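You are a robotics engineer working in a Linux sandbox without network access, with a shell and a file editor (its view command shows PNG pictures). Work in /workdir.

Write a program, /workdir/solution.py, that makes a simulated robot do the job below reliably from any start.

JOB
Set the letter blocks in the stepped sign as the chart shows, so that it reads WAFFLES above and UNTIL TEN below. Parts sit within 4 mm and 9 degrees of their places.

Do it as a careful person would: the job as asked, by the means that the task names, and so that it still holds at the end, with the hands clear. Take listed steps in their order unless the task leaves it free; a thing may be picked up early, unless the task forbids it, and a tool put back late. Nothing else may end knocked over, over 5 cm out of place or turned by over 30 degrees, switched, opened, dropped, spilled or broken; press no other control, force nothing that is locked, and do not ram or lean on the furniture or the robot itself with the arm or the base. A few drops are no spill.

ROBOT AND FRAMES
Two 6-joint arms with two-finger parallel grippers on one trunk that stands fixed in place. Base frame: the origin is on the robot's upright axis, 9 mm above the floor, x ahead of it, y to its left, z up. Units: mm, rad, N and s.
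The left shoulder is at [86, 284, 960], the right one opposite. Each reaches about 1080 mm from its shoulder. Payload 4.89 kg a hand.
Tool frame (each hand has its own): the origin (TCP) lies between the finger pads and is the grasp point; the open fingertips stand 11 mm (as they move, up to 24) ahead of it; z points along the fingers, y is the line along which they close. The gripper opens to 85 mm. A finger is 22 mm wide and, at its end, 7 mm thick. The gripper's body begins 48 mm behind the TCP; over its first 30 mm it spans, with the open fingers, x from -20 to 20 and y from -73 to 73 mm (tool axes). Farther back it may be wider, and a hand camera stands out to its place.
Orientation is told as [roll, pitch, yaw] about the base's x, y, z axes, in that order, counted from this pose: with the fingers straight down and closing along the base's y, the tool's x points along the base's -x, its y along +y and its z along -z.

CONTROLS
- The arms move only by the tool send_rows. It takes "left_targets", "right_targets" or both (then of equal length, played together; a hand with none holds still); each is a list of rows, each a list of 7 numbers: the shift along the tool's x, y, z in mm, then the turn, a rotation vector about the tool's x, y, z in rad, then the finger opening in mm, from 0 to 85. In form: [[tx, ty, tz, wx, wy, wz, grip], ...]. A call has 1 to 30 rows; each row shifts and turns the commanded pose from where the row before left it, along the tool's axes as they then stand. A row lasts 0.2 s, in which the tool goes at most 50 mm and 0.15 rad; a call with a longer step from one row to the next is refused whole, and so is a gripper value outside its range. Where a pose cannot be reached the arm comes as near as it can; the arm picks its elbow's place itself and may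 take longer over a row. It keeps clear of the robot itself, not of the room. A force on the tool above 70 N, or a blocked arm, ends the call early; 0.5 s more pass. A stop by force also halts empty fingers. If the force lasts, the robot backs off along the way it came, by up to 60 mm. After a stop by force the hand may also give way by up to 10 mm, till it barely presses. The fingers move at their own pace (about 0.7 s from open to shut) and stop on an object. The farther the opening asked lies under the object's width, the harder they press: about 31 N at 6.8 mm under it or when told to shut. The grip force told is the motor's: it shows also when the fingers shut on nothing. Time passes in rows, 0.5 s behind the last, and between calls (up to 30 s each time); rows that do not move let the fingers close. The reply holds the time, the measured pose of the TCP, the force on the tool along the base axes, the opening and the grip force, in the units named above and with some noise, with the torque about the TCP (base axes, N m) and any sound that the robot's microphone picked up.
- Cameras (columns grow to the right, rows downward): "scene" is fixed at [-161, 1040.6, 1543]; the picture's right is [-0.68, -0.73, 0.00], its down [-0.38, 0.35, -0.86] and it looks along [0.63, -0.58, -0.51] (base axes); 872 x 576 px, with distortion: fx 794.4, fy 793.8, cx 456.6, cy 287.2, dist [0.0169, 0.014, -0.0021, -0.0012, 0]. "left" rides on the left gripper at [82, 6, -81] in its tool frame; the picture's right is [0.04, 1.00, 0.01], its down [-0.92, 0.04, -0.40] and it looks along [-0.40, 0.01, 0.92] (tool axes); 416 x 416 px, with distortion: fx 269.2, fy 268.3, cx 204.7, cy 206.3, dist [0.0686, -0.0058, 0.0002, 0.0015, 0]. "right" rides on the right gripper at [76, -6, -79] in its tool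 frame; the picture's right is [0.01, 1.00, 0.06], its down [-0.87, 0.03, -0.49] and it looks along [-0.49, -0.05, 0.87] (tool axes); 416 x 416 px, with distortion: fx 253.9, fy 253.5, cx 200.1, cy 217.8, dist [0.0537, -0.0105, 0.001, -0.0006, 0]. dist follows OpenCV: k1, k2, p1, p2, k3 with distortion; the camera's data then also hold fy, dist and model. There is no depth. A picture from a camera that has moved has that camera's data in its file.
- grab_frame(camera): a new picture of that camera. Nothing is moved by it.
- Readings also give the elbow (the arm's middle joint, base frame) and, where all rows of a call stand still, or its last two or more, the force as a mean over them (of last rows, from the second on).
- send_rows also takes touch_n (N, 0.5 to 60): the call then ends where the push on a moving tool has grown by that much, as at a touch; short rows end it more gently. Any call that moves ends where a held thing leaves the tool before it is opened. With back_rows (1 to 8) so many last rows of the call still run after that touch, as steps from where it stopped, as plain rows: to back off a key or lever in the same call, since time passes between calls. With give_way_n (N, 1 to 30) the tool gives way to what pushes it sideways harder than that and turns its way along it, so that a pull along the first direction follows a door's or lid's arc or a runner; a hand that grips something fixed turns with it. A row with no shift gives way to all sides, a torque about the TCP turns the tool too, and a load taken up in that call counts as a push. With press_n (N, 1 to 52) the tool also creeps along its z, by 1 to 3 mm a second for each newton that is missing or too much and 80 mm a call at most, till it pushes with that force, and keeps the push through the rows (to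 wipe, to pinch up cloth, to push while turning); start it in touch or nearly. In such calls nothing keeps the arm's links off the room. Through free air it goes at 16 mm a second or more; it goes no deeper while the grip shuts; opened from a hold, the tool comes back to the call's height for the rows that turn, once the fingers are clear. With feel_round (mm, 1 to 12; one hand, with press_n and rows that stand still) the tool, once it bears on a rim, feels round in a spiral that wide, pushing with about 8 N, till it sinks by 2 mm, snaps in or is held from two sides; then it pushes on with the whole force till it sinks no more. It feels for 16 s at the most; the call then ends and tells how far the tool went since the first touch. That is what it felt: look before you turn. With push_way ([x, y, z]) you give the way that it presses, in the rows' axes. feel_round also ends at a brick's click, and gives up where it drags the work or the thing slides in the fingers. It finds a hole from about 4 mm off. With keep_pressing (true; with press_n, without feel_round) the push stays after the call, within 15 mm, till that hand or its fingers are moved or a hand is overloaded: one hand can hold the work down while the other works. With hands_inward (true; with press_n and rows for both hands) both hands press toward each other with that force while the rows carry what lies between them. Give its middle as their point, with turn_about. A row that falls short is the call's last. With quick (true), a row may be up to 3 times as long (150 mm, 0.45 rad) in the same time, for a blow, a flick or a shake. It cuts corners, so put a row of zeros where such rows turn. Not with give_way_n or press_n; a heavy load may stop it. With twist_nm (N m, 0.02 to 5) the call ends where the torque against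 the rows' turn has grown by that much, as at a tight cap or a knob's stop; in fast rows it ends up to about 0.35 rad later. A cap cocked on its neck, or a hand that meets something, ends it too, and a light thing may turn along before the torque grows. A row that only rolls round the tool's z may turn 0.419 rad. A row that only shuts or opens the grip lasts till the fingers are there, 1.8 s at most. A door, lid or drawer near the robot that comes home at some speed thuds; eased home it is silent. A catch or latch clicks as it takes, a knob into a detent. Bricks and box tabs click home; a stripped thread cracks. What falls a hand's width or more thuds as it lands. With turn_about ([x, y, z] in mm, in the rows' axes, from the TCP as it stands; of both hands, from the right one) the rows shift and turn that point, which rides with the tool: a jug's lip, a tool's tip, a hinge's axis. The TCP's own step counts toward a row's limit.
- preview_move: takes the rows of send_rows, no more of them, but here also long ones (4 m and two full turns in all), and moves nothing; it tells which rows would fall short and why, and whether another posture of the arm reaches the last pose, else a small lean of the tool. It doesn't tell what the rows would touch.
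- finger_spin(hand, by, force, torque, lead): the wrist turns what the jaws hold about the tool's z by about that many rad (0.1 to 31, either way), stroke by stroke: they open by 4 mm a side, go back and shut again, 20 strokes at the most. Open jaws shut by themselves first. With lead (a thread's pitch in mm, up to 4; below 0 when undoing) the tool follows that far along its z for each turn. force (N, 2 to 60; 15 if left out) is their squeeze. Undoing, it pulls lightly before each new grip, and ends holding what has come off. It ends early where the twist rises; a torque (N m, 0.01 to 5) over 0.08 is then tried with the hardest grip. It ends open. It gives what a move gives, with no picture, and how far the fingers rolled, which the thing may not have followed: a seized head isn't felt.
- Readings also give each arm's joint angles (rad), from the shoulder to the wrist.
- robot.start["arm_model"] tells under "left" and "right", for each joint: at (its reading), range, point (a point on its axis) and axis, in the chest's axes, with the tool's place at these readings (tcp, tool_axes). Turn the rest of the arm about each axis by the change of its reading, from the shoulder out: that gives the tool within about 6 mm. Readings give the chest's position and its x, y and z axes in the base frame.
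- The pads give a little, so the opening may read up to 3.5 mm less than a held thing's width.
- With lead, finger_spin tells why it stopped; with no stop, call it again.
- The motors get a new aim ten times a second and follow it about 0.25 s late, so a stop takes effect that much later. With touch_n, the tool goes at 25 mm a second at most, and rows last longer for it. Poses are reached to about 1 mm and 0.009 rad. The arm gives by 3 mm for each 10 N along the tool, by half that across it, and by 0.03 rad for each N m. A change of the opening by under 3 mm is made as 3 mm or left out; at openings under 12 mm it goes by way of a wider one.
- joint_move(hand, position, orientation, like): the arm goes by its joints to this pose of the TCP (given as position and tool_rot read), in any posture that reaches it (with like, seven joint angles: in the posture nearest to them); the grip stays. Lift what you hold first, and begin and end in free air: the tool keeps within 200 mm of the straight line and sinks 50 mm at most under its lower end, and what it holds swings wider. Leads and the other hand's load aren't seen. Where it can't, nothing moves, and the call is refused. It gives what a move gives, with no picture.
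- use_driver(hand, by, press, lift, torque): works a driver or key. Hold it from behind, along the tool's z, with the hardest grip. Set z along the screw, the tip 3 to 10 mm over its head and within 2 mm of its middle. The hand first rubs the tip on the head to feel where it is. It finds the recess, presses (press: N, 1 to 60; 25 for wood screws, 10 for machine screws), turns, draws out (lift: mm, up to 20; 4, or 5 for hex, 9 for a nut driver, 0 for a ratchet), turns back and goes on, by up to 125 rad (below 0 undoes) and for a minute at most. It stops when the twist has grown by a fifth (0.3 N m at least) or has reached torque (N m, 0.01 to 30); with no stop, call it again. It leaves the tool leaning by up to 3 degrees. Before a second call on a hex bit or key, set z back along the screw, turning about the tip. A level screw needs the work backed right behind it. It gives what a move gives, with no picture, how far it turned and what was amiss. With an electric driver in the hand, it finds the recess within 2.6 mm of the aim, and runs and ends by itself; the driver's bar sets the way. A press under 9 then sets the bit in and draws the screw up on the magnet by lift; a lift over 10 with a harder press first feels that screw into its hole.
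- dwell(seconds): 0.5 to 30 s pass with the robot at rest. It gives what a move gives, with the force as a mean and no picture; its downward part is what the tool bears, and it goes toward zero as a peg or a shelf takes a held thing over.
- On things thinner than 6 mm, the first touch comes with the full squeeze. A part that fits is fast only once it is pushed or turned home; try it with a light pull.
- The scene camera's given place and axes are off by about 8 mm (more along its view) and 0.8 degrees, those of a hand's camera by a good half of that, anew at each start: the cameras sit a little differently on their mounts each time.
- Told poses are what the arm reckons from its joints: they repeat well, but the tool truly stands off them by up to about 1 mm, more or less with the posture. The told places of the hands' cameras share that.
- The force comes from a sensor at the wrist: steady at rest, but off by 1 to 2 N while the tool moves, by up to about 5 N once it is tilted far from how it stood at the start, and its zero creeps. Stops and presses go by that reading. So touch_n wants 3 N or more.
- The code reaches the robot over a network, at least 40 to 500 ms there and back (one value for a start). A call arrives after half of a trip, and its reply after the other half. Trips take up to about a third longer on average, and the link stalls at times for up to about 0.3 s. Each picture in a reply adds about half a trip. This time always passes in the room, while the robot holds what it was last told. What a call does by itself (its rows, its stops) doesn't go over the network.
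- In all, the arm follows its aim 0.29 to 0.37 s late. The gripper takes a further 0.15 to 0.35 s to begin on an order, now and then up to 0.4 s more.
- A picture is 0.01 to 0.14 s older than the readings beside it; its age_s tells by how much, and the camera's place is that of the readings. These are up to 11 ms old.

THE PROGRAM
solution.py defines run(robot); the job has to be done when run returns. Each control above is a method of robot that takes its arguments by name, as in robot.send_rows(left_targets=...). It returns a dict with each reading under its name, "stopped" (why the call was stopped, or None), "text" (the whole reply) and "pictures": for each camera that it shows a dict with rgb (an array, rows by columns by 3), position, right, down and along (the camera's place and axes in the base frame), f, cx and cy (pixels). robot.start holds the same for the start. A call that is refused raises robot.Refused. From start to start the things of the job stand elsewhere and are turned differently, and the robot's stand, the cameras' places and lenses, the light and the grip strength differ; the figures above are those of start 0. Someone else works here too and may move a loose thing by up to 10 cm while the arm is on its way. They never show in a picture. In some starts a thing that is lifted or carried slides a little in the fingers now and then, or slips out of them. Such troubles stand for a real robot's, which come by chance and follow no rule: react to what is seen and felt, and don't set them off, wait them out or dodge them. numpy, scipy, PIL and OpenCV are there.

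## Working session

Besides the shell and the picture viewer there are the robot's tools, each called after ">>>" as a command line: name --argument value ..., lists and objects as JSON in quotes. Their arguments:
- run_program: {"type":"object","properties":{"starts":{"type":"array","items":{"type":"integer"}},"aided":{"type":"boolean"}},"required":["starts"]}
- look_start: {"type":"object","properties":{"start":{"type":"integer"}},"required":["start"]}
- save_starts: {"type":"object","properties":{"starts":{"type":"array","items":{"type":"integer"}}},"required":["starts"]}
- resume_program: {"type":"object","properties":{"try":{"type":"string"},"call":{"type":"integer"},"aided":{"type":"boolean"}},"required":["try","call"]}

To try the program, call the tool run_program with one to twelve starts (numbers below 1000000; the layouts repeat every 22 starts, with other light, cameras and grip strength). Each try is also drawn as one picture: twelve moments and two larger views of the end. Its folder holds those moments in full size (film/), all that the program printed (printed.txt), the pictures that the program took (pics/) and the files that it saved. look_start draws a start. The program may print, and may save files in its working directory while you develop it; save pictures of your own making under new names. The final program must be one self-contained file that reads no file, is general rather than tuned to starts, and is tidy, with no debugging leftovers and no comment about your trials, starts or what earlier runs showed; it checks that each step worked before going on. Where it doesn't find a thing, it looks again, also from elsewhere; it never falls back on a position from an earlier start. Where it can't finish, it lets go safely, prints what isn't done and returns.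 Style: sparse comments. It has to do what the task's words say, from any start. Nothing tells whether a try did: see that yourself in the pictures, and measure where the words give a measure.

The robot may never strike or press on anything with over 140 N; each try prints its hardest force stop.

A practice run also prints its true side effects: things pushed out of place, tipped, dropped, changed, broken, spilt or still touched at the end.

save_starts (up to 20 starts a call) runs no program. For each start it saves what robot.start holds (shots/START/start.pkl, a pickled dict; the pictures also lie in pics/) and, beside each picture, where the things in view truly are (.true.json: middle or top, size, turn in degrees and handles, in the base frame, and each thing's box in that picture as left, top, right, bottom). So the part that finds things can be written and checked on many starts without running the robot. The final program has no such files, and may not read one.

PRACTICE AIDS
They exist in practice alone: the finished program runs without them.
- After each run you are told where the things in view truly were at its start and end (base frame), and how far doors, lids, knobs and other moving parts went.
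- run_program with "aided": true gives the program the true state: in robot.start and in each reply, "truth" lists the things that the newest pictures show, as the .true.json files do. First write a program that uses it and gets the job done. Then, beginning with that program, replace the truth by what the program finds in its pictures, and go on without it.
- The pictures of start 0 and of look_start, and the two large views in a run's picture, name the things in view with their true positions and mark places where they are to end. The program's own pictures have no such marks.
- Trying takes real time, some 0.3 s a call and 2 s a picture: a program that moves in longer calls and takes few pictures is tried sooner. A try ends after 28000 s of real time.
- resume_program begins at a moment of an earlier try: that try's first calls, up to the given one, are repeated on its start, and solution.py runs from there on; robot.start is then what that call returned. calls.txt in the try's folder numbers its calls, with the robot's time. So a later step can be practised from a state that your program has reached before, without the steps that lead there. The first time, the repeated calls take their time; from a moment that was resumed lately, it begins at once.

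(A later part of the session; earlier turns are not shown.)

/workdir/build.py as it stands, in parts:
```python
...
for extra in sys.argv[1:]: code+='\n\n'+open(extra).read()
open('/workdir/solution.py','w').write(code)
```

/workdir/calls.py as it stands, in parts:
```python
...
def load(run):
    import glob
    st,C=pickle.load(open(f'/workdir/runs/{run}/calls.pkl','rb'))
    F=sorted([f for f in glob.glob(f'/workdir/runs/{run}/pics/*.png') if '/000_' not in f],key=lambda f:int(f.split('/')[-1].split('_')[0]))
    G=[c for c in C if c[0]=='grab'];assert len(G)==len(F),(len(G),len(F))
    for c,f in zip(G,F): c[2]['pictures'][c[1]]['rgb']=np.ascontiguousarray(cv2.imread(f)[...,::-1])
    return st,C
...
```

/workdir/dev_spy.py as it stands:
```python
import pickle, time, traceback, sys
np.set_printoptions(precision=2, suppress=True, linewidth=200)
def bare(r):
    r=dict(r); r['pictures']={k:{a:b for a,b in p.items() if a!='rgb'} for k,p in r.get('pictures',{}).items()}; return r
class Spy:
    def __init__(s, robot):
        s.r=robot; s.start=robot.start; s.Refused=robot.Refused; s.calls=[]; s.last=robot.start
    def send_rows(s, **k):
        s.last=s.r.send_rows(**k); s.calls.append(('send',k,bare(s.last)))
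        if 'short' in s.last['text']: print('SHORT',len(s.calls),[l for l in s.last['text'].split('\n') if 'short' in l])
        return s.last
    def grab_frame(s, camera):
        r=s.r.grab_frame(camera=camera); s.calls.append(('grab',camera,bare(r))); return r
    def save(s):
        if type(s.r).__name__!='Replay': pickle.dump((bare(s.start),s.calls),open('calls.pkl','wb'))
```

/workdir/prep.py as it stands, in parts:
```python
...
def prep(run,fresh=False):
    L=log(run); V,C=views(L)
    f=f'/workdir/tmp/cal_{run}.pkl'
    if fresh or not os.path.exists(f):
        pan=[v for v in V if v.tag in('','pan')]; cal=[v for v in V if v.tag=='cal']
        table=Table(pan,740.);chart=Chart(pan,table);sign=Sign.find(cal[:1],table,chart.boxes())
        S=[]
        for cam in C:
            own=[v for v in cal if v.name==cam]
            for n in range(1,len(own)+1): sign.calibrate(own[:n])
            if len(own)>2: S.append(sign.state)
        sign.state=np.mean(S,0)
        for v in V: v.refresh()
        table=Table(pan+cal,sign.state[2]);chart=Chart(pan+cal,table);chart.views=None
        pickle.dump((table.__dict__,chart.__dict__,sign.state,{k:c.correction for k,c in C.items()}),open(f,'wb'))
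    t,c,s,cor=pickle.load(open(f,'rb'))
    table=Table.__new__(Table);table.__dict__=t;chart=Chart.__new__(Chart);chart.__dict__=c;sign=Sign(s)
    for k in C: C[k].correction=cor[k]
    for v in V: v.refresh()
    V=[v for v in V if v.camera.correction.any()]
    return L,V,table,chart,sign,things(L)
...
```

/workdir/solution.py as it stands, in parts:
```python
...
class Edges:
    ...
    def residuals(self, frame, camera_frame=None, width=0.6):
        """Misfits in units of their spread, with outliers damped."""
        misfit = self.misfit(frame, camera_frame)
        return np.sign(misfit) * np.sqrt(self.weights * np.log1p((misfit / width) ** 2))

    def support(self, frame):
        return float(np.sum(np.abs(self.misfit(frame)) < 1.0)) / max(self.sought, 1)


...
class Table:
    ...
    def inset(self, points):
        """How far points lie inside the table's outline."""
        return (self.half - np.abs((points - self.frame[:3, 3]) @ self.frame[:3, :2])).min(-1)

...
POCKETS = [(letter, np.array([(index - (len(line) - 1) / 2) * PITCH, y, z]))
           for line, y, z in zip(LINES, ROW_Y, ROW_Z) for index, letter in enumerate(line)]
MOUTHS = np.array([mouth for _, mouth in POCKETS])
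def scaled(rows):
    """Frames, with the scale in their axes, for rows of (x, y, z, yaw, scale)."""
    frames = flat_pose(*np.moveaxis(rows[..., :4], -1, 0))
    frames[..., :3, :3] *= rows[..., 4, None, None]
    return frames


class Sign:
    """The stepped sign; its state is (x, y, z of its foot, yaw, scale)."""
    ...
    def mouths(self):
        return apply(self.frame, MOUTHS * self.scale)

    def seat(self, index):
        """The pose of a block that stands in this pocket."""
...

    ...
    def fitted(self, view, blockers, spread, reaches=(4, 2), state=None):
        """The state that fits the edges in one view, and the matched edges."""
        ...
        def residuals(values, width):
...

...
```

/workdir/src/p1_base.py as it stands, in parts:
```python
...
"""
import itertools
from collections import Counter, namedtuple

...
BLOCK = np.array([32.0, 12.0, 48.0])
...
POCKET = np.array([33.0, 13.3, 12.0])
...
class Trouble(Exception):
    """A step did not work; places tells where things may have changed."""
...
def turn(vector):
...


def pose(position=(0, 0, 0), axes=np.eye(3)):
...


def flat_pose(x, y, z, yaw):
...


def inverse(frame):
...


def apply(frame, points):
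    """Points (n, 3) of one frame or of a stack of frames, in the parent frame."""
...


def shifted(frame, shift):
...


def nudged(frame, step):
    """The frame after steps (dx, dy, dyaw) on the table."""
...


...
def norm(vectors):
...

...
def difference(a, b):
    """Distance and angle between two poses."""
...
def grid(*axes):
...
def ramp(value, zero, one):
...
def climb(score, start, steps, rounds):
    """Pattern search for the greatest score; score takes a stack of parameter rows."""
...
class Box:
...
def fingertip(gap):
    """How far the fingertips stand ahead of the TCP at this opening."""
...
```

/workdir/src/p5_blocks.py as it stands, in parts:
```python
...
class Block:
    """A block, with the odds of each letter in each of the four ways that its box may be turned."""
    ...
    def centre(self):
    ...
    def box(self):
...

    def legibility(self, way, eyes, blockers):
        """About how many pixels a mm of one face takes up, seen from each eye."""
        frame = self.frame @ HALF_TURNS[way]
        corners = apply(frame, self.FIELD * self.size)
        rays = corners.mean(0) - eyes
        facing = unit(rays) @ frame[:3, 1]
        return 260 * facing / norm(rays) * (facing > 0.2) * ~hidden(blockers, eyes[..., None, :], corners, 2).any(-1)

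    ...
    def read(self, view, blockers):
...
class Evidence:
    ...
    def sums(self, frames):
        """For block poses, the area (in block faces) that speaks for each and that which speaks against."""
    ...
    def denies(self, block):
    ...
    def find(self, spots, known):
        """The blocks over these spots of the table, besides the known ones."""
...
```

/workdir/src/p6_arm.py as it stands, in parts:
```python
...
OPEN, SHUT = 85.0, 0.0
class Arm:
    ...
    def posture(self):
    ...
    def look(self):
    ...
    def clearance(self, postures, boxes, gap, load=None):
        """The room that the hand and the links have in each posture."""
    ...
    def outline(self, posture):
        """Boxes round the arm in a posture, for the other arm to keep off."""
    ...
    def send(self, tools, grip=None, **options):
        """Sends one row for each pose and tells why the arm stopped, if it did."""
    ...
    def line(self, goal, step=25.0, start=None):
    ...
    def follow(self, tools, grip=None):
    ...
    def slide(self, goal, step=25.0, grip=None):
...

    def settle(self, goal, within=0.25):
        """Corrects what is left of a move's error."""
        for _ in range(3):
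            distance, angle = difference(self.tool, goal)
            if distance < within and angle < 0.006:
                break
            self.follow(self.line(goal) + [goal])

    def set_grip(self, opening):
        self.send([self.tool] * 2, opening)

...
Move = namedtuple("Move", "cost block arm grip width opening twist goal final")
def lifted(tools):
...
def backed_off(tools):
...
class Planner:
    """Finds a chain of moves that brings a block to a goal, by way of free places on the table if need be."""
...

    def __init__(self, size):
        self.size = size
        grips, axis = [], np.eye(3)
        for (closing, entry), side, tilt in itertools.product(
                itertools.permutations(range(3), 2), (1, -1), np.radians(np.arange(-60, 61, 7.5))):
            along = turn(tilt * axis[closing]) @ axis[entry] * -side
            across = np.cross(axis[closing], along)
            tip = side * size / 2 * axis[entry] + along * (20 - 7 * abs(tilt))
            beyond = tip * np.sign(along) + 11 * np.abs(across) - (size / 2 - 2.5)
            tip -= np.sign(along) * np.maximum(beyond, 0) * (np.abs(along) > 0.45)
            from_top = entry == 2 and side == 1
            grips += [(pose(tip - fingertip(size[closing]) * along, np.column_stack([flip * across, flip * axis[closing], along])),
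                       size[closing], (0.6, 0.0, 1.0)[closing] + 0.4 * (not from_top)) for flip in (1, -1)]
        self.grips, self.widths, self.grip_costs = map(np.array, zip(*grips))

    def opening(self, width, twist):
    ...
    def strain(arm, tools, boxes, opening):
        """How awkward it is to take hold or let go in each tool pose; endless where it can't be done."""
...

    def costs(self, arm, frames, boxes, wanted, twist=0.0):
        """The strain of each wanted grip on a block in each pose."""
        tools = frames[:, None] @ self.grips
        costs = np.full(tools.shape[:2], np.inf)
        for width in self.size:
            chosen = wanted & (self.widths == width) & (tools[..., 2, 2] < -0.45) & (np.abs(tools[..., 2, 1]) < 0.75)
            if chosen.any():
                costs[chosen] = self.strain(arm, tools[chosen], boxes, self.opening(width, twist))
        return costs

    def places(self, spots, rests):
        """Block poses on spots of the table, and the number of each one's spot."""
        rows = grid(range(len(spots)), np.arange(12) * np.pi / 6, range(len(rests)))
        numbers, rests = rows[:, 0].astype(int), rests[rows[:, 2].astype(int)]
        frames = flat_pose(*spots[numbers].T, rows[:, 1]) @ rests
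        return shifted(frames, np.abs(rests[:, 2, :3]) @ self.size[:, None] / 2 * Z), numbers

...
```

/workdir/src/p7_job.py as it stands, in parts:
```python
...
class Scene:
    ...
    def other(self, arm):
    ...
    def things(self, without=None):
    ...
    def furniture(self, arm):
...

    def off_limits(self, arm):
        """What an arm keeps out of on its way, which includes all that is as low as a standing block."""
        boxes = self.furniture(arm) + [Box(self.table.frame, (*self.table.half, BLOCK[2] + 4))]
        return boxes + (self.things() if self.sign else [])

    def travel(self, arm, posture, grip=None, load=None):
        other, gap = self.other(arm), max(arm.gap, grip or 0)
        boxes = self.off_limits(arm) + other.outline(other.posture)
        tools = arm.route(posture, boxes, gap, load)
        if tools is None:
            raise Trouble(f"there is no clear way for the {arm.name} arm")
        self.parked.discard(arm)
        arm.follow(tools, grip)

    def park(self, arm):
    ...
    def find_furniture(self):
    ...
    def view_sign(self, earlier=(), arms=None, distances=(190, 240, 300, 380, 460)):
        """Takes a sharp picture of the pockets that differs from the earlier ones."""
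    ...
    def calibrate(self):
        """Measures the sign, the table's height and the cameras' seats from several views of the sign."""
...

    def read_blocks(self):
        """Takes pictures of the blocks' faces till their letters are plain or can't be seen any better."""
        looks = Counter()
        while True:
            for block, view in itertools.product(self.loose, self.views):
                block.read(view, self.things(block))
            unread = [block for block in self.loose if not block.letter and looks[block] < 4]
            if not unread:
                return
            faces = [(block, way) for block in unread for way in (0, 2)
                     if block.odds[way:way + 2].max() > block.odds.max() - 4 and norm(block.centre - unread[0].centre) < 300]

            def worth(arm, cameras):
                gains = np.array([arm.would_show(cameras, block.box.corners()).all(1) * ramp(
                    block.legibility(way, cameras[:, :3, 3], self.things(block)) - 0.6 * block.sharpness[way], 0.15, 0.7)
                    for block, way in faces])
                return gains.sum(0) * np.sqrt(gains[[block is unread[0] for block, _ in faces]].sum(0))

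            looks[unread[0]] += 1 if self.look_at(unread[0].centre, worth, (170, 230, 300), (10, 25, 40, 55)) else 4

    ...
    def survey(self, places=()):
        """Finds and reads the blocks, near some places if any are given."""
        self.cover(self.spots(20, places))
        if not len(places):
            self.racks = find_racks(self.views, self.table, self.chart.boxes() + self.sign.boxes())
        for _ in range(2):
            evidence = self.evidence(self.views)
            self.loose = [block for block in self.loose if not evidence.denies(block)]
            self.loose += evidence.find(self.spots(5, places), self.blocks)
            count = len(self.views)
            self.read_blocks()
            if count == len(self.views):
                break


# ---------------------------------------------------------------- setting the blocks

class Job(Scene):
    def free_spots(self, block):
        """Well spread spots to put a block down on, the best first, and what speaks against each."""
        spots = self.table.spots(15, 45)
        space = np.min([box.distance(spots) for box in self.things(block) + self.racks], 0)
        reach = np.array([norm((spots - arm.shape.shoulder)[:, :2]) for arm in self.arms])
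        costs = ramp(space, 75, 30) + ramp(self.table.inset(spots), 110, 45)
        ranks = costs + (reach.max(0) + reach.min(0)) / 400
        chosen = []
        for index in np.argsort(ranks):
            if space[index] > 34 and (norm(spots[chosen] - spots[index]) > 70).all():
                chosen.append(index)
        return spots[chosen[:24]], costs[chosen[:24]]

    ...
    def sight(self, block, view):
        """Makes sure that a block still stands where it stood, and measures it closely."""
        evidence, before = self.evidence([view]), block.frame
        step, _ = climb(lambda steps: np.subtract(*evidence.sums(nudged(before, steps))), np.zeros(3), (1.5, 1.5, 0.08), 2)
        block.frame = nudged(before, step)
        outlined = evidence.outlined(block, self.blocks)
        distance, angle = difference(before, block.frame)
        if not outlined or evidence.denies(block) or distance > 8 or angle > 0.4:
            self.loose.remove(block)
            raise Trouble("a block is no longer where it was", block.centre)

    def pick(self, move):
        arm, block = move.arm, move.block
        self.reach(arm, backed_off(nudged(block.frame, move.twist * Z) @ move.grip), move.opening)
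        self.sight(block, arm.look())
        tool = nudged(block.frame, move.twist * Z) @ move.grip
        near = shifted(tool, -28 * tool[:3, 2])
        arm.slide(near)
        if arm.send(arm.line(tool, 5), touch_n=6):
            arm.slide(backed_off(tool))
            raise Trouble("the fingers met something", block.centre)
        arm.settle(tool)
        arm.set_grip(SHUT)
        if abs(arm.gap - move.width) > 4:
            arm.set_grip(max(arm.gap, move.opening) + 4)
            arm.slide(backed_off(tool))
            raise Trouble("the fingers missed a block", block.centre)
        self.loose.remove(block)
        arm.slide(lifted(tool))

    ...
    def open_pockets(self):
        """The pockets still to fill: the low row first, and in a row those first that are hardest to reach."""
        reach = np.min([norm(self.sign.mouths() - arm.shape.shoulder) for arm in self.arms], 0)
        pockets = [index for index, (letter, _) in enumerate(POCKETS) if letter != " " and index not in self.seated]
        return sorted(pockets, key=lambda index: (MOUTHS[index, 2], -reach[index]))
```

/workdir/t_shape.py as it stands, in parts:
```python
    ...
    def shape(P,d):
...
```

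```bash
cd /workdir && python3 - <<'EOF'
p='src/p6_arm.py';s=open(p).read()
a=s.index("    def settle(");b=s.index("    def set_grip(")
s=s[:a]+s[b:]
open(p,'w').write(s)

p='src/p7_job.py';s=open(p).read()
a=s.index("# ---------------------------------------------------------------- setting the blocks")
s=s[:a]
s=s.replace("""        boxes = self.off_limits(arm) + other.outline(other.posture)
        tools =""","""        boxes = self.off_limits(arm) + other.outline(other.posture)
        if arm.clearance(arm.posture[None], [self.low_zone()], gap, load)[0] < 0:
            arm.send(arm.line(lifted(arm.tool)))
        tools =""")
s=s.replace("""    def off_limits(self, arm):
        \"\"\"What an arm keeps out of on its way, which includes all that is as low as a standing block.\"\"\"
        boxes = self.furniture(arm) + [Box(self.table.frame, (*self.table.half, BLOCK[2] + 4))]
        return boxes + (self.things() if self.sign else [])
""","""    def low_zone(self):
        return Box(self.table.frame, (*self.table.half, BLOCK[2] + 4))

    def off_limits(self, arm):
        return self.furniture(arm) + [self.low_zone()] + (self.things() if self.sign else [])
""")
s=s.replace("def read_blocks(self):","def read_blocks(self, blocks):").replace("itertools.product(self.loose, self.views)","itertools.product(blocks, self.views)").replace("unread = [block for block in self.loose if","unread = [block for block in blocks if").replace("self.read_blocks()","self.read_blocks(self.loose)")
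s=s.rstrip()+'''

    def survey_afresh(self, places=()):
        self.views = []
        self.survey(places)

    def track_sign(self, view, blockers=(), state=None):
        """Takes over the sign's pose from a view, if the view bears it out."""
        blockers = [*blockers, *(block.box for block in self.blocks)]
        state, edges = self.sign.fitted(view, blockers, (2, 2, 1.5, 0.01), (5, 3, 2), state)
        found = edges.sought > 15 and edges.support(scaled(state)) > 0.5
        if found:
            self.set_sign(state)
        return found

    def set_sign(self, state):
        self.sign.state = state
        for index, block in self.seated.items():
            block.frame = self.sign.seat(index)

    def find_sign_again(self):
        self.views = []
        for _ in range(4):
            view = self.view_sign(self.views, None, (300, 380, 460))
            found = view and Sign.find(self.views, self.table, self.chart.boxes(), self.sign.scale)
            if found:
                self.set_sign(found.state)
                if self.track_sign(view):
                    return
        raise Trouble("the sign was not found")


'''
open(p,'w').write(s)
EOF
cat > src/p8_set.py <<'EOF'
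# ---------------------------------------------------------------- setting the blocks

class Job(Scene):
    def __init__(self, robot):
        super().__init__(robot)
        self.sign_lost = False
        self.setbacks = Counter()
        self.borrowed = {}

    def free_spots(self, block):
        """Well spread spots to put a block down on, the best first, and what speaks against each."""
        spots = self.table.spots(15, 45)
        space = np.min([box.distance(spots) for box in self.things(block) + self.racks], 0)
        reach = np.array([norm((spots - arm.shape.shoulder)[:, :2]) for arm in self.arms])
        costs = ramp(space, 75, 30) + ramp(self.table.inset(spots), 110, 45)
        chosen = []
        for index in np.argsort(costs + reach.sum(0) / 400):
            if space[index] > 34 and (norm(spots[chosen] - spots[index]) > 70).all():
                chosen.append(index)
        return spots[chosen[:24]], costs[chosen[:24]]

    def planner(self, block):
        boxes = {arm: self.furniture(arm) + self.things(block) + self.racks for arm in self.arms}
        return Planner(block, boxes, *self.free_spots(block))

    def sight(self, block, view):
        """Makes sure that a block is still where it was, and measures it closely."""
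        evidence, before = self.evidence([view]), block.frame
        step, _ = climb(lambda steps: np.subtract(*evidence.sums(nudged(before, steps))), np.zeros(3), (1.5, 1.5, 0.08), 2)
        block.frame = nudged(before, step)
        outlined = evidence.outlined(block, self.blocks)
        distance, angle = difference(before, block.frame)
        log(f"see {distance:.1f} {angle:.2f}", evidence.sums(block.frame[None]).ravel())  # DEV
        if not outlined or evidence.denies(block) or distance > 8 or angle > 0.4:
            self.loose.remove(block)
            raise Trouble("a block is no longer where it was", block.centre)

    def pick(self, move):
        arm, block = move.arm, move.block
        self.reach(arm, backed_off(nudged(block.frame, move.twist * Z) @ move.grip), move.opening)
        self.sight(block, arm.look())
        tool = nudged(block.frame, move.twist * Z) @ move.grip
        arm.slide(shifted(tool, -28 * tool[:3, 2]))
        if arm.send(arm.line(tool, 5), touch_n=6):
            arm.slide(backed_off(tool))
            raise Trouble("the fingers met something", block.centre)
        arm.set_grip(SHUT)
        if abs(arm.gap - move.width) > 4:
            arm.set_grip(max(arm.gap, move.opening) + 4)
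            arm.slide(backed_off(tool))
            raise Trouble("the fingers missed a block", block.centre)
        self.loose.remove(block)
        return move._replace(grip=move.grip @ pose((inverse(tool) @ arm.tool)[:3, 3] * [1, 0, 1]))

    def carry(self, move, goal):
        """Brings the held block over its goal and looks at how it sits in the fingers."""
        points = apply(inverse(move.grip), grid((-0.32, 0, 0.32), [0], (-0.38, -0.1, 0.15, 0.38)) * move.block.size)
        self.reach(move.arm, lifted(goal @ move.grip), load=np.column_stack([points, np.full(len(points), 8.0)]))
        view = move.arm.look()
        grip = move.block.held(view, move.grip, move.arm.gap)
        return move._replace(grip=grip), view

    def let_go(self, move):
        move.arm.set_grip(move.width + Planner.PLAY)
        move.arm.send(move.arm.line(backed_off(move.arm.tool), 15))

    def put_down(self, move):
        arm, block = move.arm, move.block
        move, _ = self.carry(move, move.goal)
        tool = move.goal @ move.grip
        near = shifted(tool, 8 * Z)
        arm.send(arm.line(near, 5) + arm.line(shifted(tool, -8 * Z), 1.5, near), touch_n=4)
        height = (arm.tool - tool)[2, 3]
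        log(f"down {height:.1f}")  # DEV
        if height > 12 or not arm.holds:
            raise Trouble("a block could not be put down", move.goal[:3, 3])
        block.frame = move.goal
        self.loose.append(block)
        self.let_go(move)
        self.sight(block, arm.look())

    def work_in(self, arm, tool, wide):
        """Lowers the held block into its pocket, working it in if it catches, and tells whether it is home."""
        down = (-tool[2, :3]).tolist()
        arm.send(arm.line(shifted(tool, -2 * Z), 1.5, shifted(tool, (arm.tool - tool)[2, 3] * Z)), touch_n=10)
        log("in", (arm.tool - tool)[:3, 3] @ self.sign.frame[:3, :3], arm.force @ self.sign.frame[:3, :3])  # DEV
        if 3 < (arm.tool - tool)[2, 3] < POCKET[2] + 3 and arm.holds:
            if wide:
                arm.send([arm.tool] * 3, press_n=9, feel_round=2.5, push_way=down)
            else:
                circle = [shifted(arm.tool, turn(index * np.pi / 3 * Z) @ X * (0.8 + 0.05 * index)) for index in range(14)]
                arm.send([arm.tool] * 2 + circle + [arm.tool] * 6, press_n=6, push_way=down)
            log("worked", (arm.tool - tool)[:3, 3] @ self.sign.frame[:3, :3], arm.force @ self.sign.frame[:3, :3])  # DEV
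            if 2 < (arm.tool - tool)[2, 3] < POCKET[2] - 4:
                arm.send([arm.tool] * 8, press_n=9, push_way=down)
        return (arm.tool - tool)[2, 3] < 3

    def insert(self, move, index):
        arm, block = move.arm, move.block
        move, view = self.carry(move, self.sign.seat(index))
        for attempt in range(4):
            if not self.track_sign(view, [block.box]):
                self.sign_lost = True
                raise Trouble("the sign is no longer where it was")
            above = shifted(self.sign.seat(index) @ move.grip, (POCKET[2] + 6) * Z)
            arm.follow(arm.line(above, 12, shifted(above, (arm.tool - above)[2, 3] * Z)))
            view = arm.look()
            move = move._replace(grip=block.held(view, move.grip, arm.gap))
            if self.track_sign(view, [block.box]) and self.work_in(arm, self.sign.seat(index) @ move.grip, attempt > 1):
                block.frame = self.sign.seat(index)
                self.seated[index] = block
                self.let_go(move)
                return
        raise Trouble("a block would not go into its pocket")

    def transfer(self, move, index=None):
        arm = move.arm
        log(f"\n#{len(arm.robot.calls)} {move.block.letter}{index} {arm.name[0]} c{move.cost:.1f} w{move.width:.0f} t{np.degrees(np.arccos(-(move.goal @ move.grip)[2, 2])):.0f} tw{move.twist} {'F' if move.final else move.goal[:2, 3].round()}")  # DEV
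        move = self.pick(move)
        origin = nudged(move.block.frame, move.twist * Z)
        try:
            arm.slide(lifted(arm.tool))
            if move.final and index is not None:
                self.insert(move, index)
            else:
                self.put_down(move)
        except Trouble as trouble:
            trouble.places.append(arm.tool[:3, 3])
            if arm.holds:
                self.put_down(move._replace(goal=origin))
            raise

    def open_pockets(self):
        """The pockets still to fill: the low row first, and in a row those first that are hardest to reach."""
        reach = np.min([norm(self.sign.mouths() - arm.shape.shoulder) for arm in self.arms], 0)
        pockets = [index for index, (letter, _) in enumerate(POCKETS) if letter != " " and index not in self.seated]
        return sorted(pockets, key=lambda index: (MOUTHS[index, 2], -reach[index]))

    def examine(self, block):
        """Stands a block where its face can be seen, and reads it."""
        self.setbacks[block] += 1
        move = self.planner(block).to_view()
        if move:
            self.borrowed.setdefault(block, block.frame)
            self.transfer(move)
            self.views = []
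            self.read_blocks([block])

    def fill(self, index):
        """Takes one step toward filling a pocket."""
        letter = POCKETS[index][0]
        blocks = [block for block in self.loose if block.letter == letter]
        moves = list(filter(None, (self.planner(block).to_pocket(self.sign.seat(index)) for block in blocks)))
        unread = [block for block in self.loose if not block.letter and self.setbacks[block] < 4]
        if moves:
            self.transfer(min(moves, key=lambda move: move.cost), index)
        elif unread:
            self.examine(min(unread, key=lambda block: block.centre[2]))
        else:
            self.survey_afresh()
            raise Trouble(f"no {letter} " + ("can be reached" if blocks else "was in sight"))

    def read_back(self):
        """Reads the sign afresh; what is not as it should be counts as not set."""
        self.views = []
        shown = {index: Block(block.frame, block.size) for index, block in self.seated.items()}
        self.seated = shown
        self.read_blocks(list(shown.values()))
        evidence = self.evidence(self.views)
        log("\nback", "".join(b.letter or "?" for _, b in sorted(shown.items())), len(self.views), evidence.sums(np.array([b.frame for b in shown.values()])))  # DEV

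    def work(self):
        self.find_furniture()
        self.calibrate()
        self.survey()
        log(len(self.views), "views", "".join(sorted(b.letter or "?" for b in self.loose)))  # DEV
        for _ in range(90):
            pockets = [index for index in self.open_pockets() if self.setbacks[index] < 4]
            if not pockets:
                break
            try:
                self.fill(pockets[0])
            except Trouble as trouble:
                print(f"Setting {POCKETS[pockets[0]][0]}: {trouble}")
                self.setbacks[pockets[0]] += 1
                if self.sign_lost:
                    self.find_sign_again()
                    self.sign_lost = False
                if trouble.places:
                    self.survey_afresh(trouble.places)
        self.read_back()
        for arm in self.arms:
            self.park(arm)
EOF
python3 - <<'EOF'
p='src/p6_arm.py';s=open(p).read()
s=s.replace("""    def __init__(self, size):
        self.size = size
        grips,""","""    def __init__(self, block, boxes, spots, spot_costs):
        self.block, self.boxes, self.spots, self.spot_costs = block, boxes, spots, spot_costs
        self.size = size = block.size
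        grips,""")
s=s.replace("def costs(self, arm, frames, boxes, wanted, twist=0.0):","def costs(self, arm, frames, wanted=True, twist=0.0):").replace("self.strain(arm, tools[chosen], boxes,","self.strain(arm, tools[chosen], self.boxes[arm],")
a=s.index("    def places(self, spots, rests)")
s=s[:a]+'''    def places(self, count, rests):
        """Block poses on the first free spots, and what speaks against each."""
        rows = grid(range(len(self.spots[:count])), np.arange(12) * np.pi / 6, range(rests))
        numbers, rests = rows[:, 0].astype(int), self.RESTS[rows[:, 2].astype(int)]
        frames = flat_pose(*self.spots[numbers].T, rows[:, 1]) @ rests
        return shifted(frames, np.abs(rests[:, 2, :3]) @ self.size[:, None] / 2 * Z), self.spot_costs[numbers]

    def to_pocket(self, seat):
        ends = {arm: self.costs(arm, seat[None], self.grip_costs == 0) for arm in self.boxes}
        best = min(end.min() for end in ends.values())
        return self.first_move(seat[None], {arm: np.where(end < best + 0.45, 2 * end, np.inf) for arm, end in ends.items()}, True)

    def to_places(self, goals, costs):
        return self.first_move(goals, {arm: self.costs(arm, goals) + costs[:, None] for arm in self.boxes}, False)

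    def to_view(self):
        """Toward a place where the block stands upright and faces the robot."""
        goals, costs = self.places(12, 1)
        return self.to_places(goals, costs + goals[:, 0, 3] / 200 - goals[:, 0, 1])

    def first_move(self, goals, ends, exact):
        """The first move of the shortest chain; ends holds each arm's strain for each goal and grip.

        Fingers that come askew turn a standing block as they shut. That extends the reach but is not exact.
        """
        block = self.block
        free_standing = abs(block.frame[2, 2]) > 0.99 and block.centre[2] - self.spots[0, 2] < self.size[2] / 2 + 3
        twists = (0.0, 0.25, -0.25, 0.5, -0.5) if free_standing else (0.0,)
        picks = {arm: np.vstack([self.costs(arm, nudged(block.frame, twist * Z)[None], (self.grip_costs == 0) | (twist == 0), twist)
                                 + self.grip_costs + 8 * abs(twist) for twist in twists]) for arm in self.boxes}
        tables = {}
        for stage, (count, rests) in enumerate([(24, 1), (9, 6), (9, 6), (9, 6), (0, 0)]):
            moves = []
            for arm, end in ends.items():
                totals = picks[arm][:1 if exact and stage == 0 else None] + end.min(0)
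                twist, grip = np.unravel_index(np.argmin(totals), totals.shape)
                width = self.widths[grip]
                moves.append(Move(totals.min(), block, arm, self.grips[grip], width, self.opening(width, twists[twist]),
                                  twists[twist], goals[np.argmin(end[:, grip])], stage == 0))
            move = min(moves, key=lambda move: move.cost)
            if np.isfinite(move.cost):
                return move
            if not count or not all(np.isfinite(list(costs.values())).any() for costs in (picks, ends)):
                return None
            goals, costs = self.places(count, rests)
            if rests not in tables:
                tables[rests] = {arm: self.costs(arm, goals) for arm in self.boxes}
            onward = np.min([(table + self.grip_costs + ends[arm].min(0)).min(1) for arm, table in tables[rests].items()], 0)
            ends = {arm: table + (onward + costs + 3)[:, None] for arm, table in tables[rests].items()}


'''
open(p,'w').write(s)

p='src/p5_blocks.py';s=open(p).read()
s=s.replace("""    def legibility(self""","""    def held(self, view, grip, gap):
        \"\"\"Measures how the block sits in the fingers, and returns the grip as it really is.\"\"\"
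        bare = copy.copy(view)
        bare.clear = np.ones_like(view.clear)
        fingers = [Box(view.tool @ pose((0, side * (gap / 2 + 6.2), fingertip(gap) - 30)), (11, 5, 30)) for side in (1, -1)]
        spread, step = np.array([0.3, 1.0, 0.3, 0.005]), np.zeros(4)

        def frame(step):
            step = step * spread
            return view.tool @ pose(step[:3], turn(step[3] * Y)) @ inverse(grip)

        for reach in (4, 2):
            self.frame = frame(step)
            edges = self.edges(bare, reach, fingers)
            step = least_squares(lambda s: np.concatenate([0.4 * edges.residuals(frame(s), width=0.3 * reach), s]), step).x
        self.frame = frame(step)
        log("held", (step * spread)[:3] @ grip[:3, :3].T, f"{step[3] * spread[3]:.3f} {edges.support(self.frame):.2f}")  # DEV
        return inverse(self.frame) @ view.tool

    def legibility(self""")
open(p,'w').write(s)
p='src/p1_base.py';s=open(p).read()
s=s.replace("import itertools\n","import copy\nimport itertools\n");open(p,'w').write(s)
EOF
cat > dev_run.py <<'EOF'
LOG=[]
def log(*a): LOG.append(' '.join(map(str,a))+' ')
_print=print
def print(*a): log('\n!!',f'#{len(SPY.calls)}',*a); _print(f'#{len(SPY.calls)}',*[str(x)[:170] for x in a])
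def run(robot):
    global SPY,job
    SPY=Spy(robot)
    try:
        job=Job(SPY); job.work()
        print('open',job.open_pockets(),'cpu',round(time.process_time()))
    except Exception: traceback.print_exc(file=sys.stdout)
    SPY.save(); open('log.txt','w').write(''.join(LOG)+'\n')
EOF
cat > replay.py <<'EOF'
"""replay a recorded run through a solution file: python3 replay.py RUN [own]"""
import sys,importlib.util
from calls import *
class End(BaseException): pass
class Replay:
    class Refused(Exception): pass
    def __init__(s,run,stop=None): s.start,s.C=load(run);s.i=0;s.stop=stop or len(s.C)
    def nxt(s,kind):
        if s.i>=s.stop: raise End('end')
        c=s.C[s.i];s.i+=1
        if c[0]!=kind: raise End(f'diverged at {s.i}')
        return c
    def send_rows(s,**k):
        c=s.nxt('send')
        for n in k:
            if 'targets' in n and (n not in c[1] or np.shape(k[n])!=np.shape(c[1][n]) or np.abs(np.subtract(k[n],c[1][n])).max()>3): raise End(f'rows differ at {s.i}')
        return c[2]
    def grab_frame(s,camera): return s.nxt('grab')[2]
def replay(run,stop=None,own=True):
    spec=importlib.util.spec_from_file_location('sol',f'/workdir/runs/{run}/solution.py' if own else '/workdir/solution.py');m=importlib.util.module_from_spec(spec);spec.loader.exec_module(m)
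    import os;os.chdir('/workdir/tmp')
    try: m.run(Replay(run,stop))
    except End as e: print(e)
    os.chdir('/workdir')
    return m
EOF
python3 build.py dev_spy.py dev_run.py && python3 -c "import solution"
```

```text
(no output)
```

>>> run_program --starts '[1,6,12,14]' --aided true

```text
start 1: the program ran to its end; ended at 665 s after 301 calls; force stops 0; side effects: none; picture: runs/013_start1/film.png
truly, at the start (base frame, mm): stepped sign middle [811.0, 262.0, 780.0], turned -77.0 degrees; letter n block middle [874.0, 608.0, 773.0], turned 89.0 degrees; letter f block middle [732.0, 259.0, 773.0], turned 159.0 degrees; letter s block middle [702.0, 344.0, 773.0], turned -6.0 degrees; letter f block middle [852.0, 417.0, 773.0], turned 124.0 degrees; letter l block middle [674.0, 213.0, 773.0], turned 175.0 degrees; letter w block middle [530.0, 532.0, 773.0], turned 96.0 degrees; letter t block middle [652.0, 289.0, 773.0], turned -25.0 degrees; letter t block middle [756.0, 705.0, 773.0], turned 18.0 degrees; letter a block middle [650.0, 43.0, 773.0], turned 135.0 degrees; letter n block middle [675.0, 166.0, 773.0], turned 78.0 degrees; letter l block middle [631.0, 123.0, 773.0], turned -27.0 degrees; letter e block middle [732.0, 56.0, 773.0], turned -47.0 degrees; letter i block middle [990.0, -168.0, 773.0], turned 82.0 degrees; letter u block middle [749.0, 155.0, 773.0], turned -100.0 degrees; letter e block middle [965.0, 57.0, 773.0], turned -73.0 degrees
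truly, at the end (base frame, mm): stepped sign middle [811.0, 262.0, 780.0], turned -77.0 degrees; letter n block middle [758.0, 366.0, 787.0], turned -78.0 degrees; letter f block middle [838.0, 268.0, 823.0], turned -77.0 degrees; letter s block middle [863.0, 159.0, 823.0], turned -78.0 degrees; letter f block middle [829.0, 306.0, 823.0], turned -77.0 degrees; letter l block middle [847.0, 232.0, 823.0], turned -77.0 degrees; letter w block middle [811.0, 379.0, 823.0], turned -77.0 degrees; letter t block middle [800.0, 183.0, 787.0], turned -77.0 degrees; letter t block middle [766.0, 330.0, 787.0], turned -77.0 degrees; letter a block middle [821.0, 342.0, 823.0], turned -77.0 degrees; letter n block middle [818.0, 110.0, 787.0], turned -78.0 degrees; letter l block middle [784.0, 256.0, 787.0], turned -78.0 degrees; letter e block middle [809.0, 146.0, 787.0], turned -78.0 degrees; letter i block middle [775.0, 293.0, 787.0], turned -78.0 degrees; letter u block middle [749.0, 403.0, 787.0], turned -77.0 degrees; letter e block middle [854.0, 196.0, 823.0], turned -78.0 degrees
#301 open [] cpu 49

start 6: the program ran to its end; ended at 697 s after 320 calls; force stops 0; side effects: none; picture: runs/013_start6/film.png
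truly, at the start (base frame, mm): stepped sign middle [864.0, 82.0, 772.0], turned -104.0 degrees; letter n block middle [1047.0, 298.0, 765.0], turned -145.0 degrees; letter f block middle [725.0, 36.0, 765.0], turned 124.0 degrees; letter s block middle [744.0, 256.0, 765.0], turned -59.0 degrees; letter f block middle [675.0, 110.0, 765.0], turned -30.0 degrees; letter l block middle [701.0, 190.0, 765.0], turned -36.0 degrees; letter w block middle [957.0, 466.0, 765.0], turned -76.0 degrees; letter t block middle [679.0, 340.0, 765.0], turned -132.0 degrees; letter t block middle [777.0, 158.0, 765.0], turned -74.0 degrees; letter a block middle [709.0, -391.0, 765.0], turned -87.0 degrees; letter n block middle [794.0, -334.0, 765.0], turned 19.0 degrees; letter l block middle [1005.0, -162.0, 765.0], turned 152.0 degrees; letter e block middle [670.0, -30.0, 765.0], turned 102.0 degrees; letter i block middle [934.0, -176.0, 765.0], turned -121.0 degrees; letter u block middle [973.0, 42.0, 765.0], turned -8.0 degrees; letter e block middle [644.0, -121.0, 765.0], turned -79.0 degrees
truly, at the end (base frame, mm): stepped sign middle [864.0, 82.0, 772.0], turned -104.0 degrees; letter n block middle [864.0, 198.0, 778.0], turned -104.0 degrees; letter f block middle [891.0, 76.0, 814.0], turned -104.0 degrees; letter s block middle [864.0, -33.0, 814.0], turned -104.0 degrees; letter f block middle [900.0, 111.0, 814.0], turned -104.0 degrees; letter l block middle [838.0, 89.0, 778.0], turned -103.0 degrees; letter w block middle [918.0, 184.0, 814.0], turned -104.0 degrees; letter t block middle [819.0, 17.0, 778.0], turned -104.0 degrees; letter t block middle [855.0, 161.0, 778.0], turned -103.0 degrees; letter a block middle [909.0, 147.0, 814.0], turned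 -104.0 degrees; letter n block middle [801.0, -56.0, 778.0], turned -104.0 degrees; letter l block middle [882.0, 39.0, 814.0], turned -104.0 degrees; letter e block middle [873.0, 2.0, 814.0], turned -104.0 degrees; letter i block middle [847.0, 124.0, 778.0], turned -104.0 degrees; letter u block middle [873.0, 234.0, 778.0], turned -104.0 degrees; letter e block middle [810.0, -21.0, 778.0], turned -104.0 degrees
solution.py:1569: RuntimeWarning: invalid value encountered in arccos
  log(f"\n#{len(arm.robot.calls)} {move.block.letter}{index} {arm.name[0]} c{move.cost:.1f} w{move.width:.0f} t{np.degrees(np.arccos(-(move.goal @ move.grip)[2, 2])):.0f} tw{move.twist} {'F' if move.final else move.goal[:2, 3].round()}")  # DEV
#320 open [] cpu 57

start 12: the program ran to its end; ended at 1279 s after 520 calls; force stops 0; side effects: ls block9 on the floor; picture: runs/013_start12/film.png
truly, at the start (base frame, mm): stepped sign middle [848.0, 47.0, 769.0], turned -87.0 degrees; letter n block middle [901.0, 470.0, 762.0], turned -129.0 degrees; letter f block middle [628.0, 11.0, 762.0], turned 87.0 degrees; letter s block middle [939.0, 227.0, 762.0], turned -121.0 degrees; letter f block middle [667.0, 127.0, 762.0], turned -157.0 degrees; letter l block middle [728.0, -35.0, 762.0], turned 38.0 degrees; letter w block middle [659.0, 340.0, 762.0], turned 178.0 degrees; letter t block middle [687.0, 467.0, 762.0], turned -169.0 degrees; letter t block middle [939.0, 300.0, 762.0], turned -61.0 degrees; letter a block middle [680.0, -436.0, 762.0], turned 115.0 degrees; letter n block middle [618.0, -266.0, 762.0], turned -159.0 degrees; letter l block middle [757.0, 69.0, 762.0], turned 113.0 degrees; letter e block middle [1043.0, -193.0, 762.0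], turned -31.0 degrees; letter i block middle [926.0, 61.0, 762.0], turned 114.0 degrees; letter u block middle [699.0, -75.0, 762.0], turned 1.0 degrees; letter e block middle [921.0, -289.0, 762.0], turned 69.0 degrees
truly, at the end (base frame, mm): stepped sign middle [848.0, 47.0, 769.0], turned -87.0 degrees; letter n block middle [825.0, -29.0, 776.0], turned -87.0 degrees; letter f block middle [874.0, 85.0, 811.0], turned -87.0 degrees; letter s block middle [882.0, -63.0, 811.0], turned -87.0 degrees; letter f block middle [876.0, 48.0, 811.0], turned -87.0 degrees; letter l block middle [877.0, 11.0, 811.0], turned -87.0 degrees; letter w block middle [870.0, 158.0, 811.0], turned -87.0 degrees; letter t block middle [821.0, 45.0, 776.0], turned -87.0 degrees; letter a block middle [872.0, 122.0, 811.0], turned -87.0 degrees; letter n block middle [693.0, 18.0, 754.0], turned 31.0 degrees; letter l block middle [817.0, 119.0, 776.0], turned -87.0 degrees; letter e block middle [879.0, -26.0, 811.0], turned -88.0 degrees; letter i block middle [815.0, 155.0, 776.0], turned -87.0 degrees; letter u block middle [814.0, 193.0, 776.0], turned -87.0 degrees; letter e block middle [823.0, 9.0, 776.0], turned -87.0 degrees; lobby door handle middle [225.0, -615.0, 979.0], turned to -0.0 degrees (shut 0.0, open 45.0)
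truly, parts that move: lobby door handle turns from 0 (shut) to 45 (open) degrees: -0 at the start, -0 to -0 on the way, -0 at the end
solution.py:1569: RuntimeWarning: invalid value encountered in arccos
  log(f"\n#{len(arm.robot.calls)} {move.block.letter}{index} {arm.name[0]} c{move.cost:.1f} w{move.width:.0f} t{np.degrees(np.arccos(-(move.goal @ move.grip)[2, 2])):.0f} tw{move.twist} {'F' if move.final else move.goal[:2, 3].round()}")  # DEV
#161 Setting T: the sign is no longer where it was
#181 Setting T: the left hand did not arrive (it fell short)
#216 Setting T: no T was in sight
#251 Setting T: no T was in sight
#263 Setting N: the left hand did not arrive (it fell short)
#298 Setting N: no N was in sight
#300 SHORT 300 ["left hand out of reach, approached as far as the arm can: row 23 (row 23: the arm would meet the robot's body; short by 26.0 mm and 0.087 rad)"]
#302 Setting N: the left hand did not arrive (it fell short)
#339 Setting N: the left hand did not arrive (it fell short)
#520 open [2, 1] cpu 120

start 14: the program ran to its end; ended at 1679 s after 711 calls; force stops 0; side effects: none; picture: runs/013_start14/film.png
truly, at the start (base frame, mm): stepped sign middle [911.0, 76.0, 768.0], turned -97.0 degrees; letter n block middle [904.0, 301.0, 761.0], turned 64.0 degrees; letter f block middle [932.0, 512.0, 761.0], turned 12.0 degrees; letter s block middle [642.0, 531.0, 761.0], turned 1.0 degrees; letter f block middle [916.0, 349.0, 761.0], turned 1.0 degrees; letter l block middle [741.0, 246.0, 761.0], turned 45.0 degrees; letter w block middle [682.0, 152.0, 761.0], turned 23.0 degrees; letter t block middle [756.0, 520.0, 743.0], turned 53.0 degrees; letter t block middle [759.0, 189.0, 761.0], turned 65.0 degrees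; letter a block middle [647.0, -257.0, 761.0], turned 120.0 degrees; letter n block middle [639.0, -174.0, 761.0], turned -115.0 degrees; letter l block middle [770.0, 126.0, 761.0], turned 118.0 degrees; letter e block middle [799.0, -13.0, 761.0], turned 136.0 degrees; letter i block middle [644.0, 60.0, 761.0], turned -117.0 degrees; letter u block middle [1033.0, -166.0, 761.0], turned 15.0 degrees; letter e block middle [921.0, -140.0, 761.0], turned 174.0 degrees
truly, at the end (base frame, mm): stepped sign middle [911.0, 76.0, 768.0], turned -97.0 degrees; letter n block middle [897.0, 191.0, 775.0], turned -97.0 degrees; letter f block middle [932.0, 512.0, 761.0], turned 12.0 degrees; letter s block middle [925.0, -40.0, 811.0], turned -97.0 degrees; letter f block middle [938.0, 73.0, 811.0], turned -97.0 degrees; letter l block middle [935.0, 36.0, 811.0], turned -97.0 degrees; letter w block middle [682.0, 152.0, 761.0], turned 23.0 degrees; letter t block middle [893.0, 154.0, 775.0], turned -97.0 degrees; letter t block middle [875.0, 5.0, 775.0], turned -97.0 degrees; letter a block middle [647.0, -257.0, 761.0], turned 120.0 degrees; letter n block middle [866.0, -70.0, 775.0], turned -97.0 degrees; letter l block middle [884.0, 79.0, 775.0], turned -97.0 degrees; letter e block middle [870.0, -33.0, 775.0], turned -97.0 degrees; letter i block middle [888.0, 116.0, 775.0], turned -97.0 degrees; letter u block middle [901.0, 230.0, 775.0], turned -97.0 degrees; letter e block middle [929.0, -2.0, 811.0], turned -97.0 degrees
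#121 Setting I: the left hand did not arrive (stopped in row 3 (left hand): the held thing left the tool; the commanded pose is now the measured one)
#245 Setting U: the left hand did not arrive (stopped in row 14 (left hand): the held thing left the tool; the commanded pose is now the measured one)
#256 Setting U: the left hand did not arrive (stopped in row 1 (left hand): the held thing left the tool; the commanded pose is now the measured one)
#363 Setting F: the right hand did not arrive (stopped in row 3 (right hand): the held thing left the tool; the commanded pose is now the measured one)
#416 Setting F: no F can be reached
#449 Setting F: no F can be reached
#480 Setting F: no F can be reached
#505 Setting F: no F can be reached
#531 Setting A: no A can be reached
#556 Setting A: no A can be reached
#585 Setting A: no A can be reached
#607 Setting A: no A can be reached
#629 Setting W: no W can be reached
#655 Setting W: no W can be reached
#680 Setting W: no W can be reached
#708 Setting W: no W can be reached
#711 open [11, 10, 9] cpu 195
```

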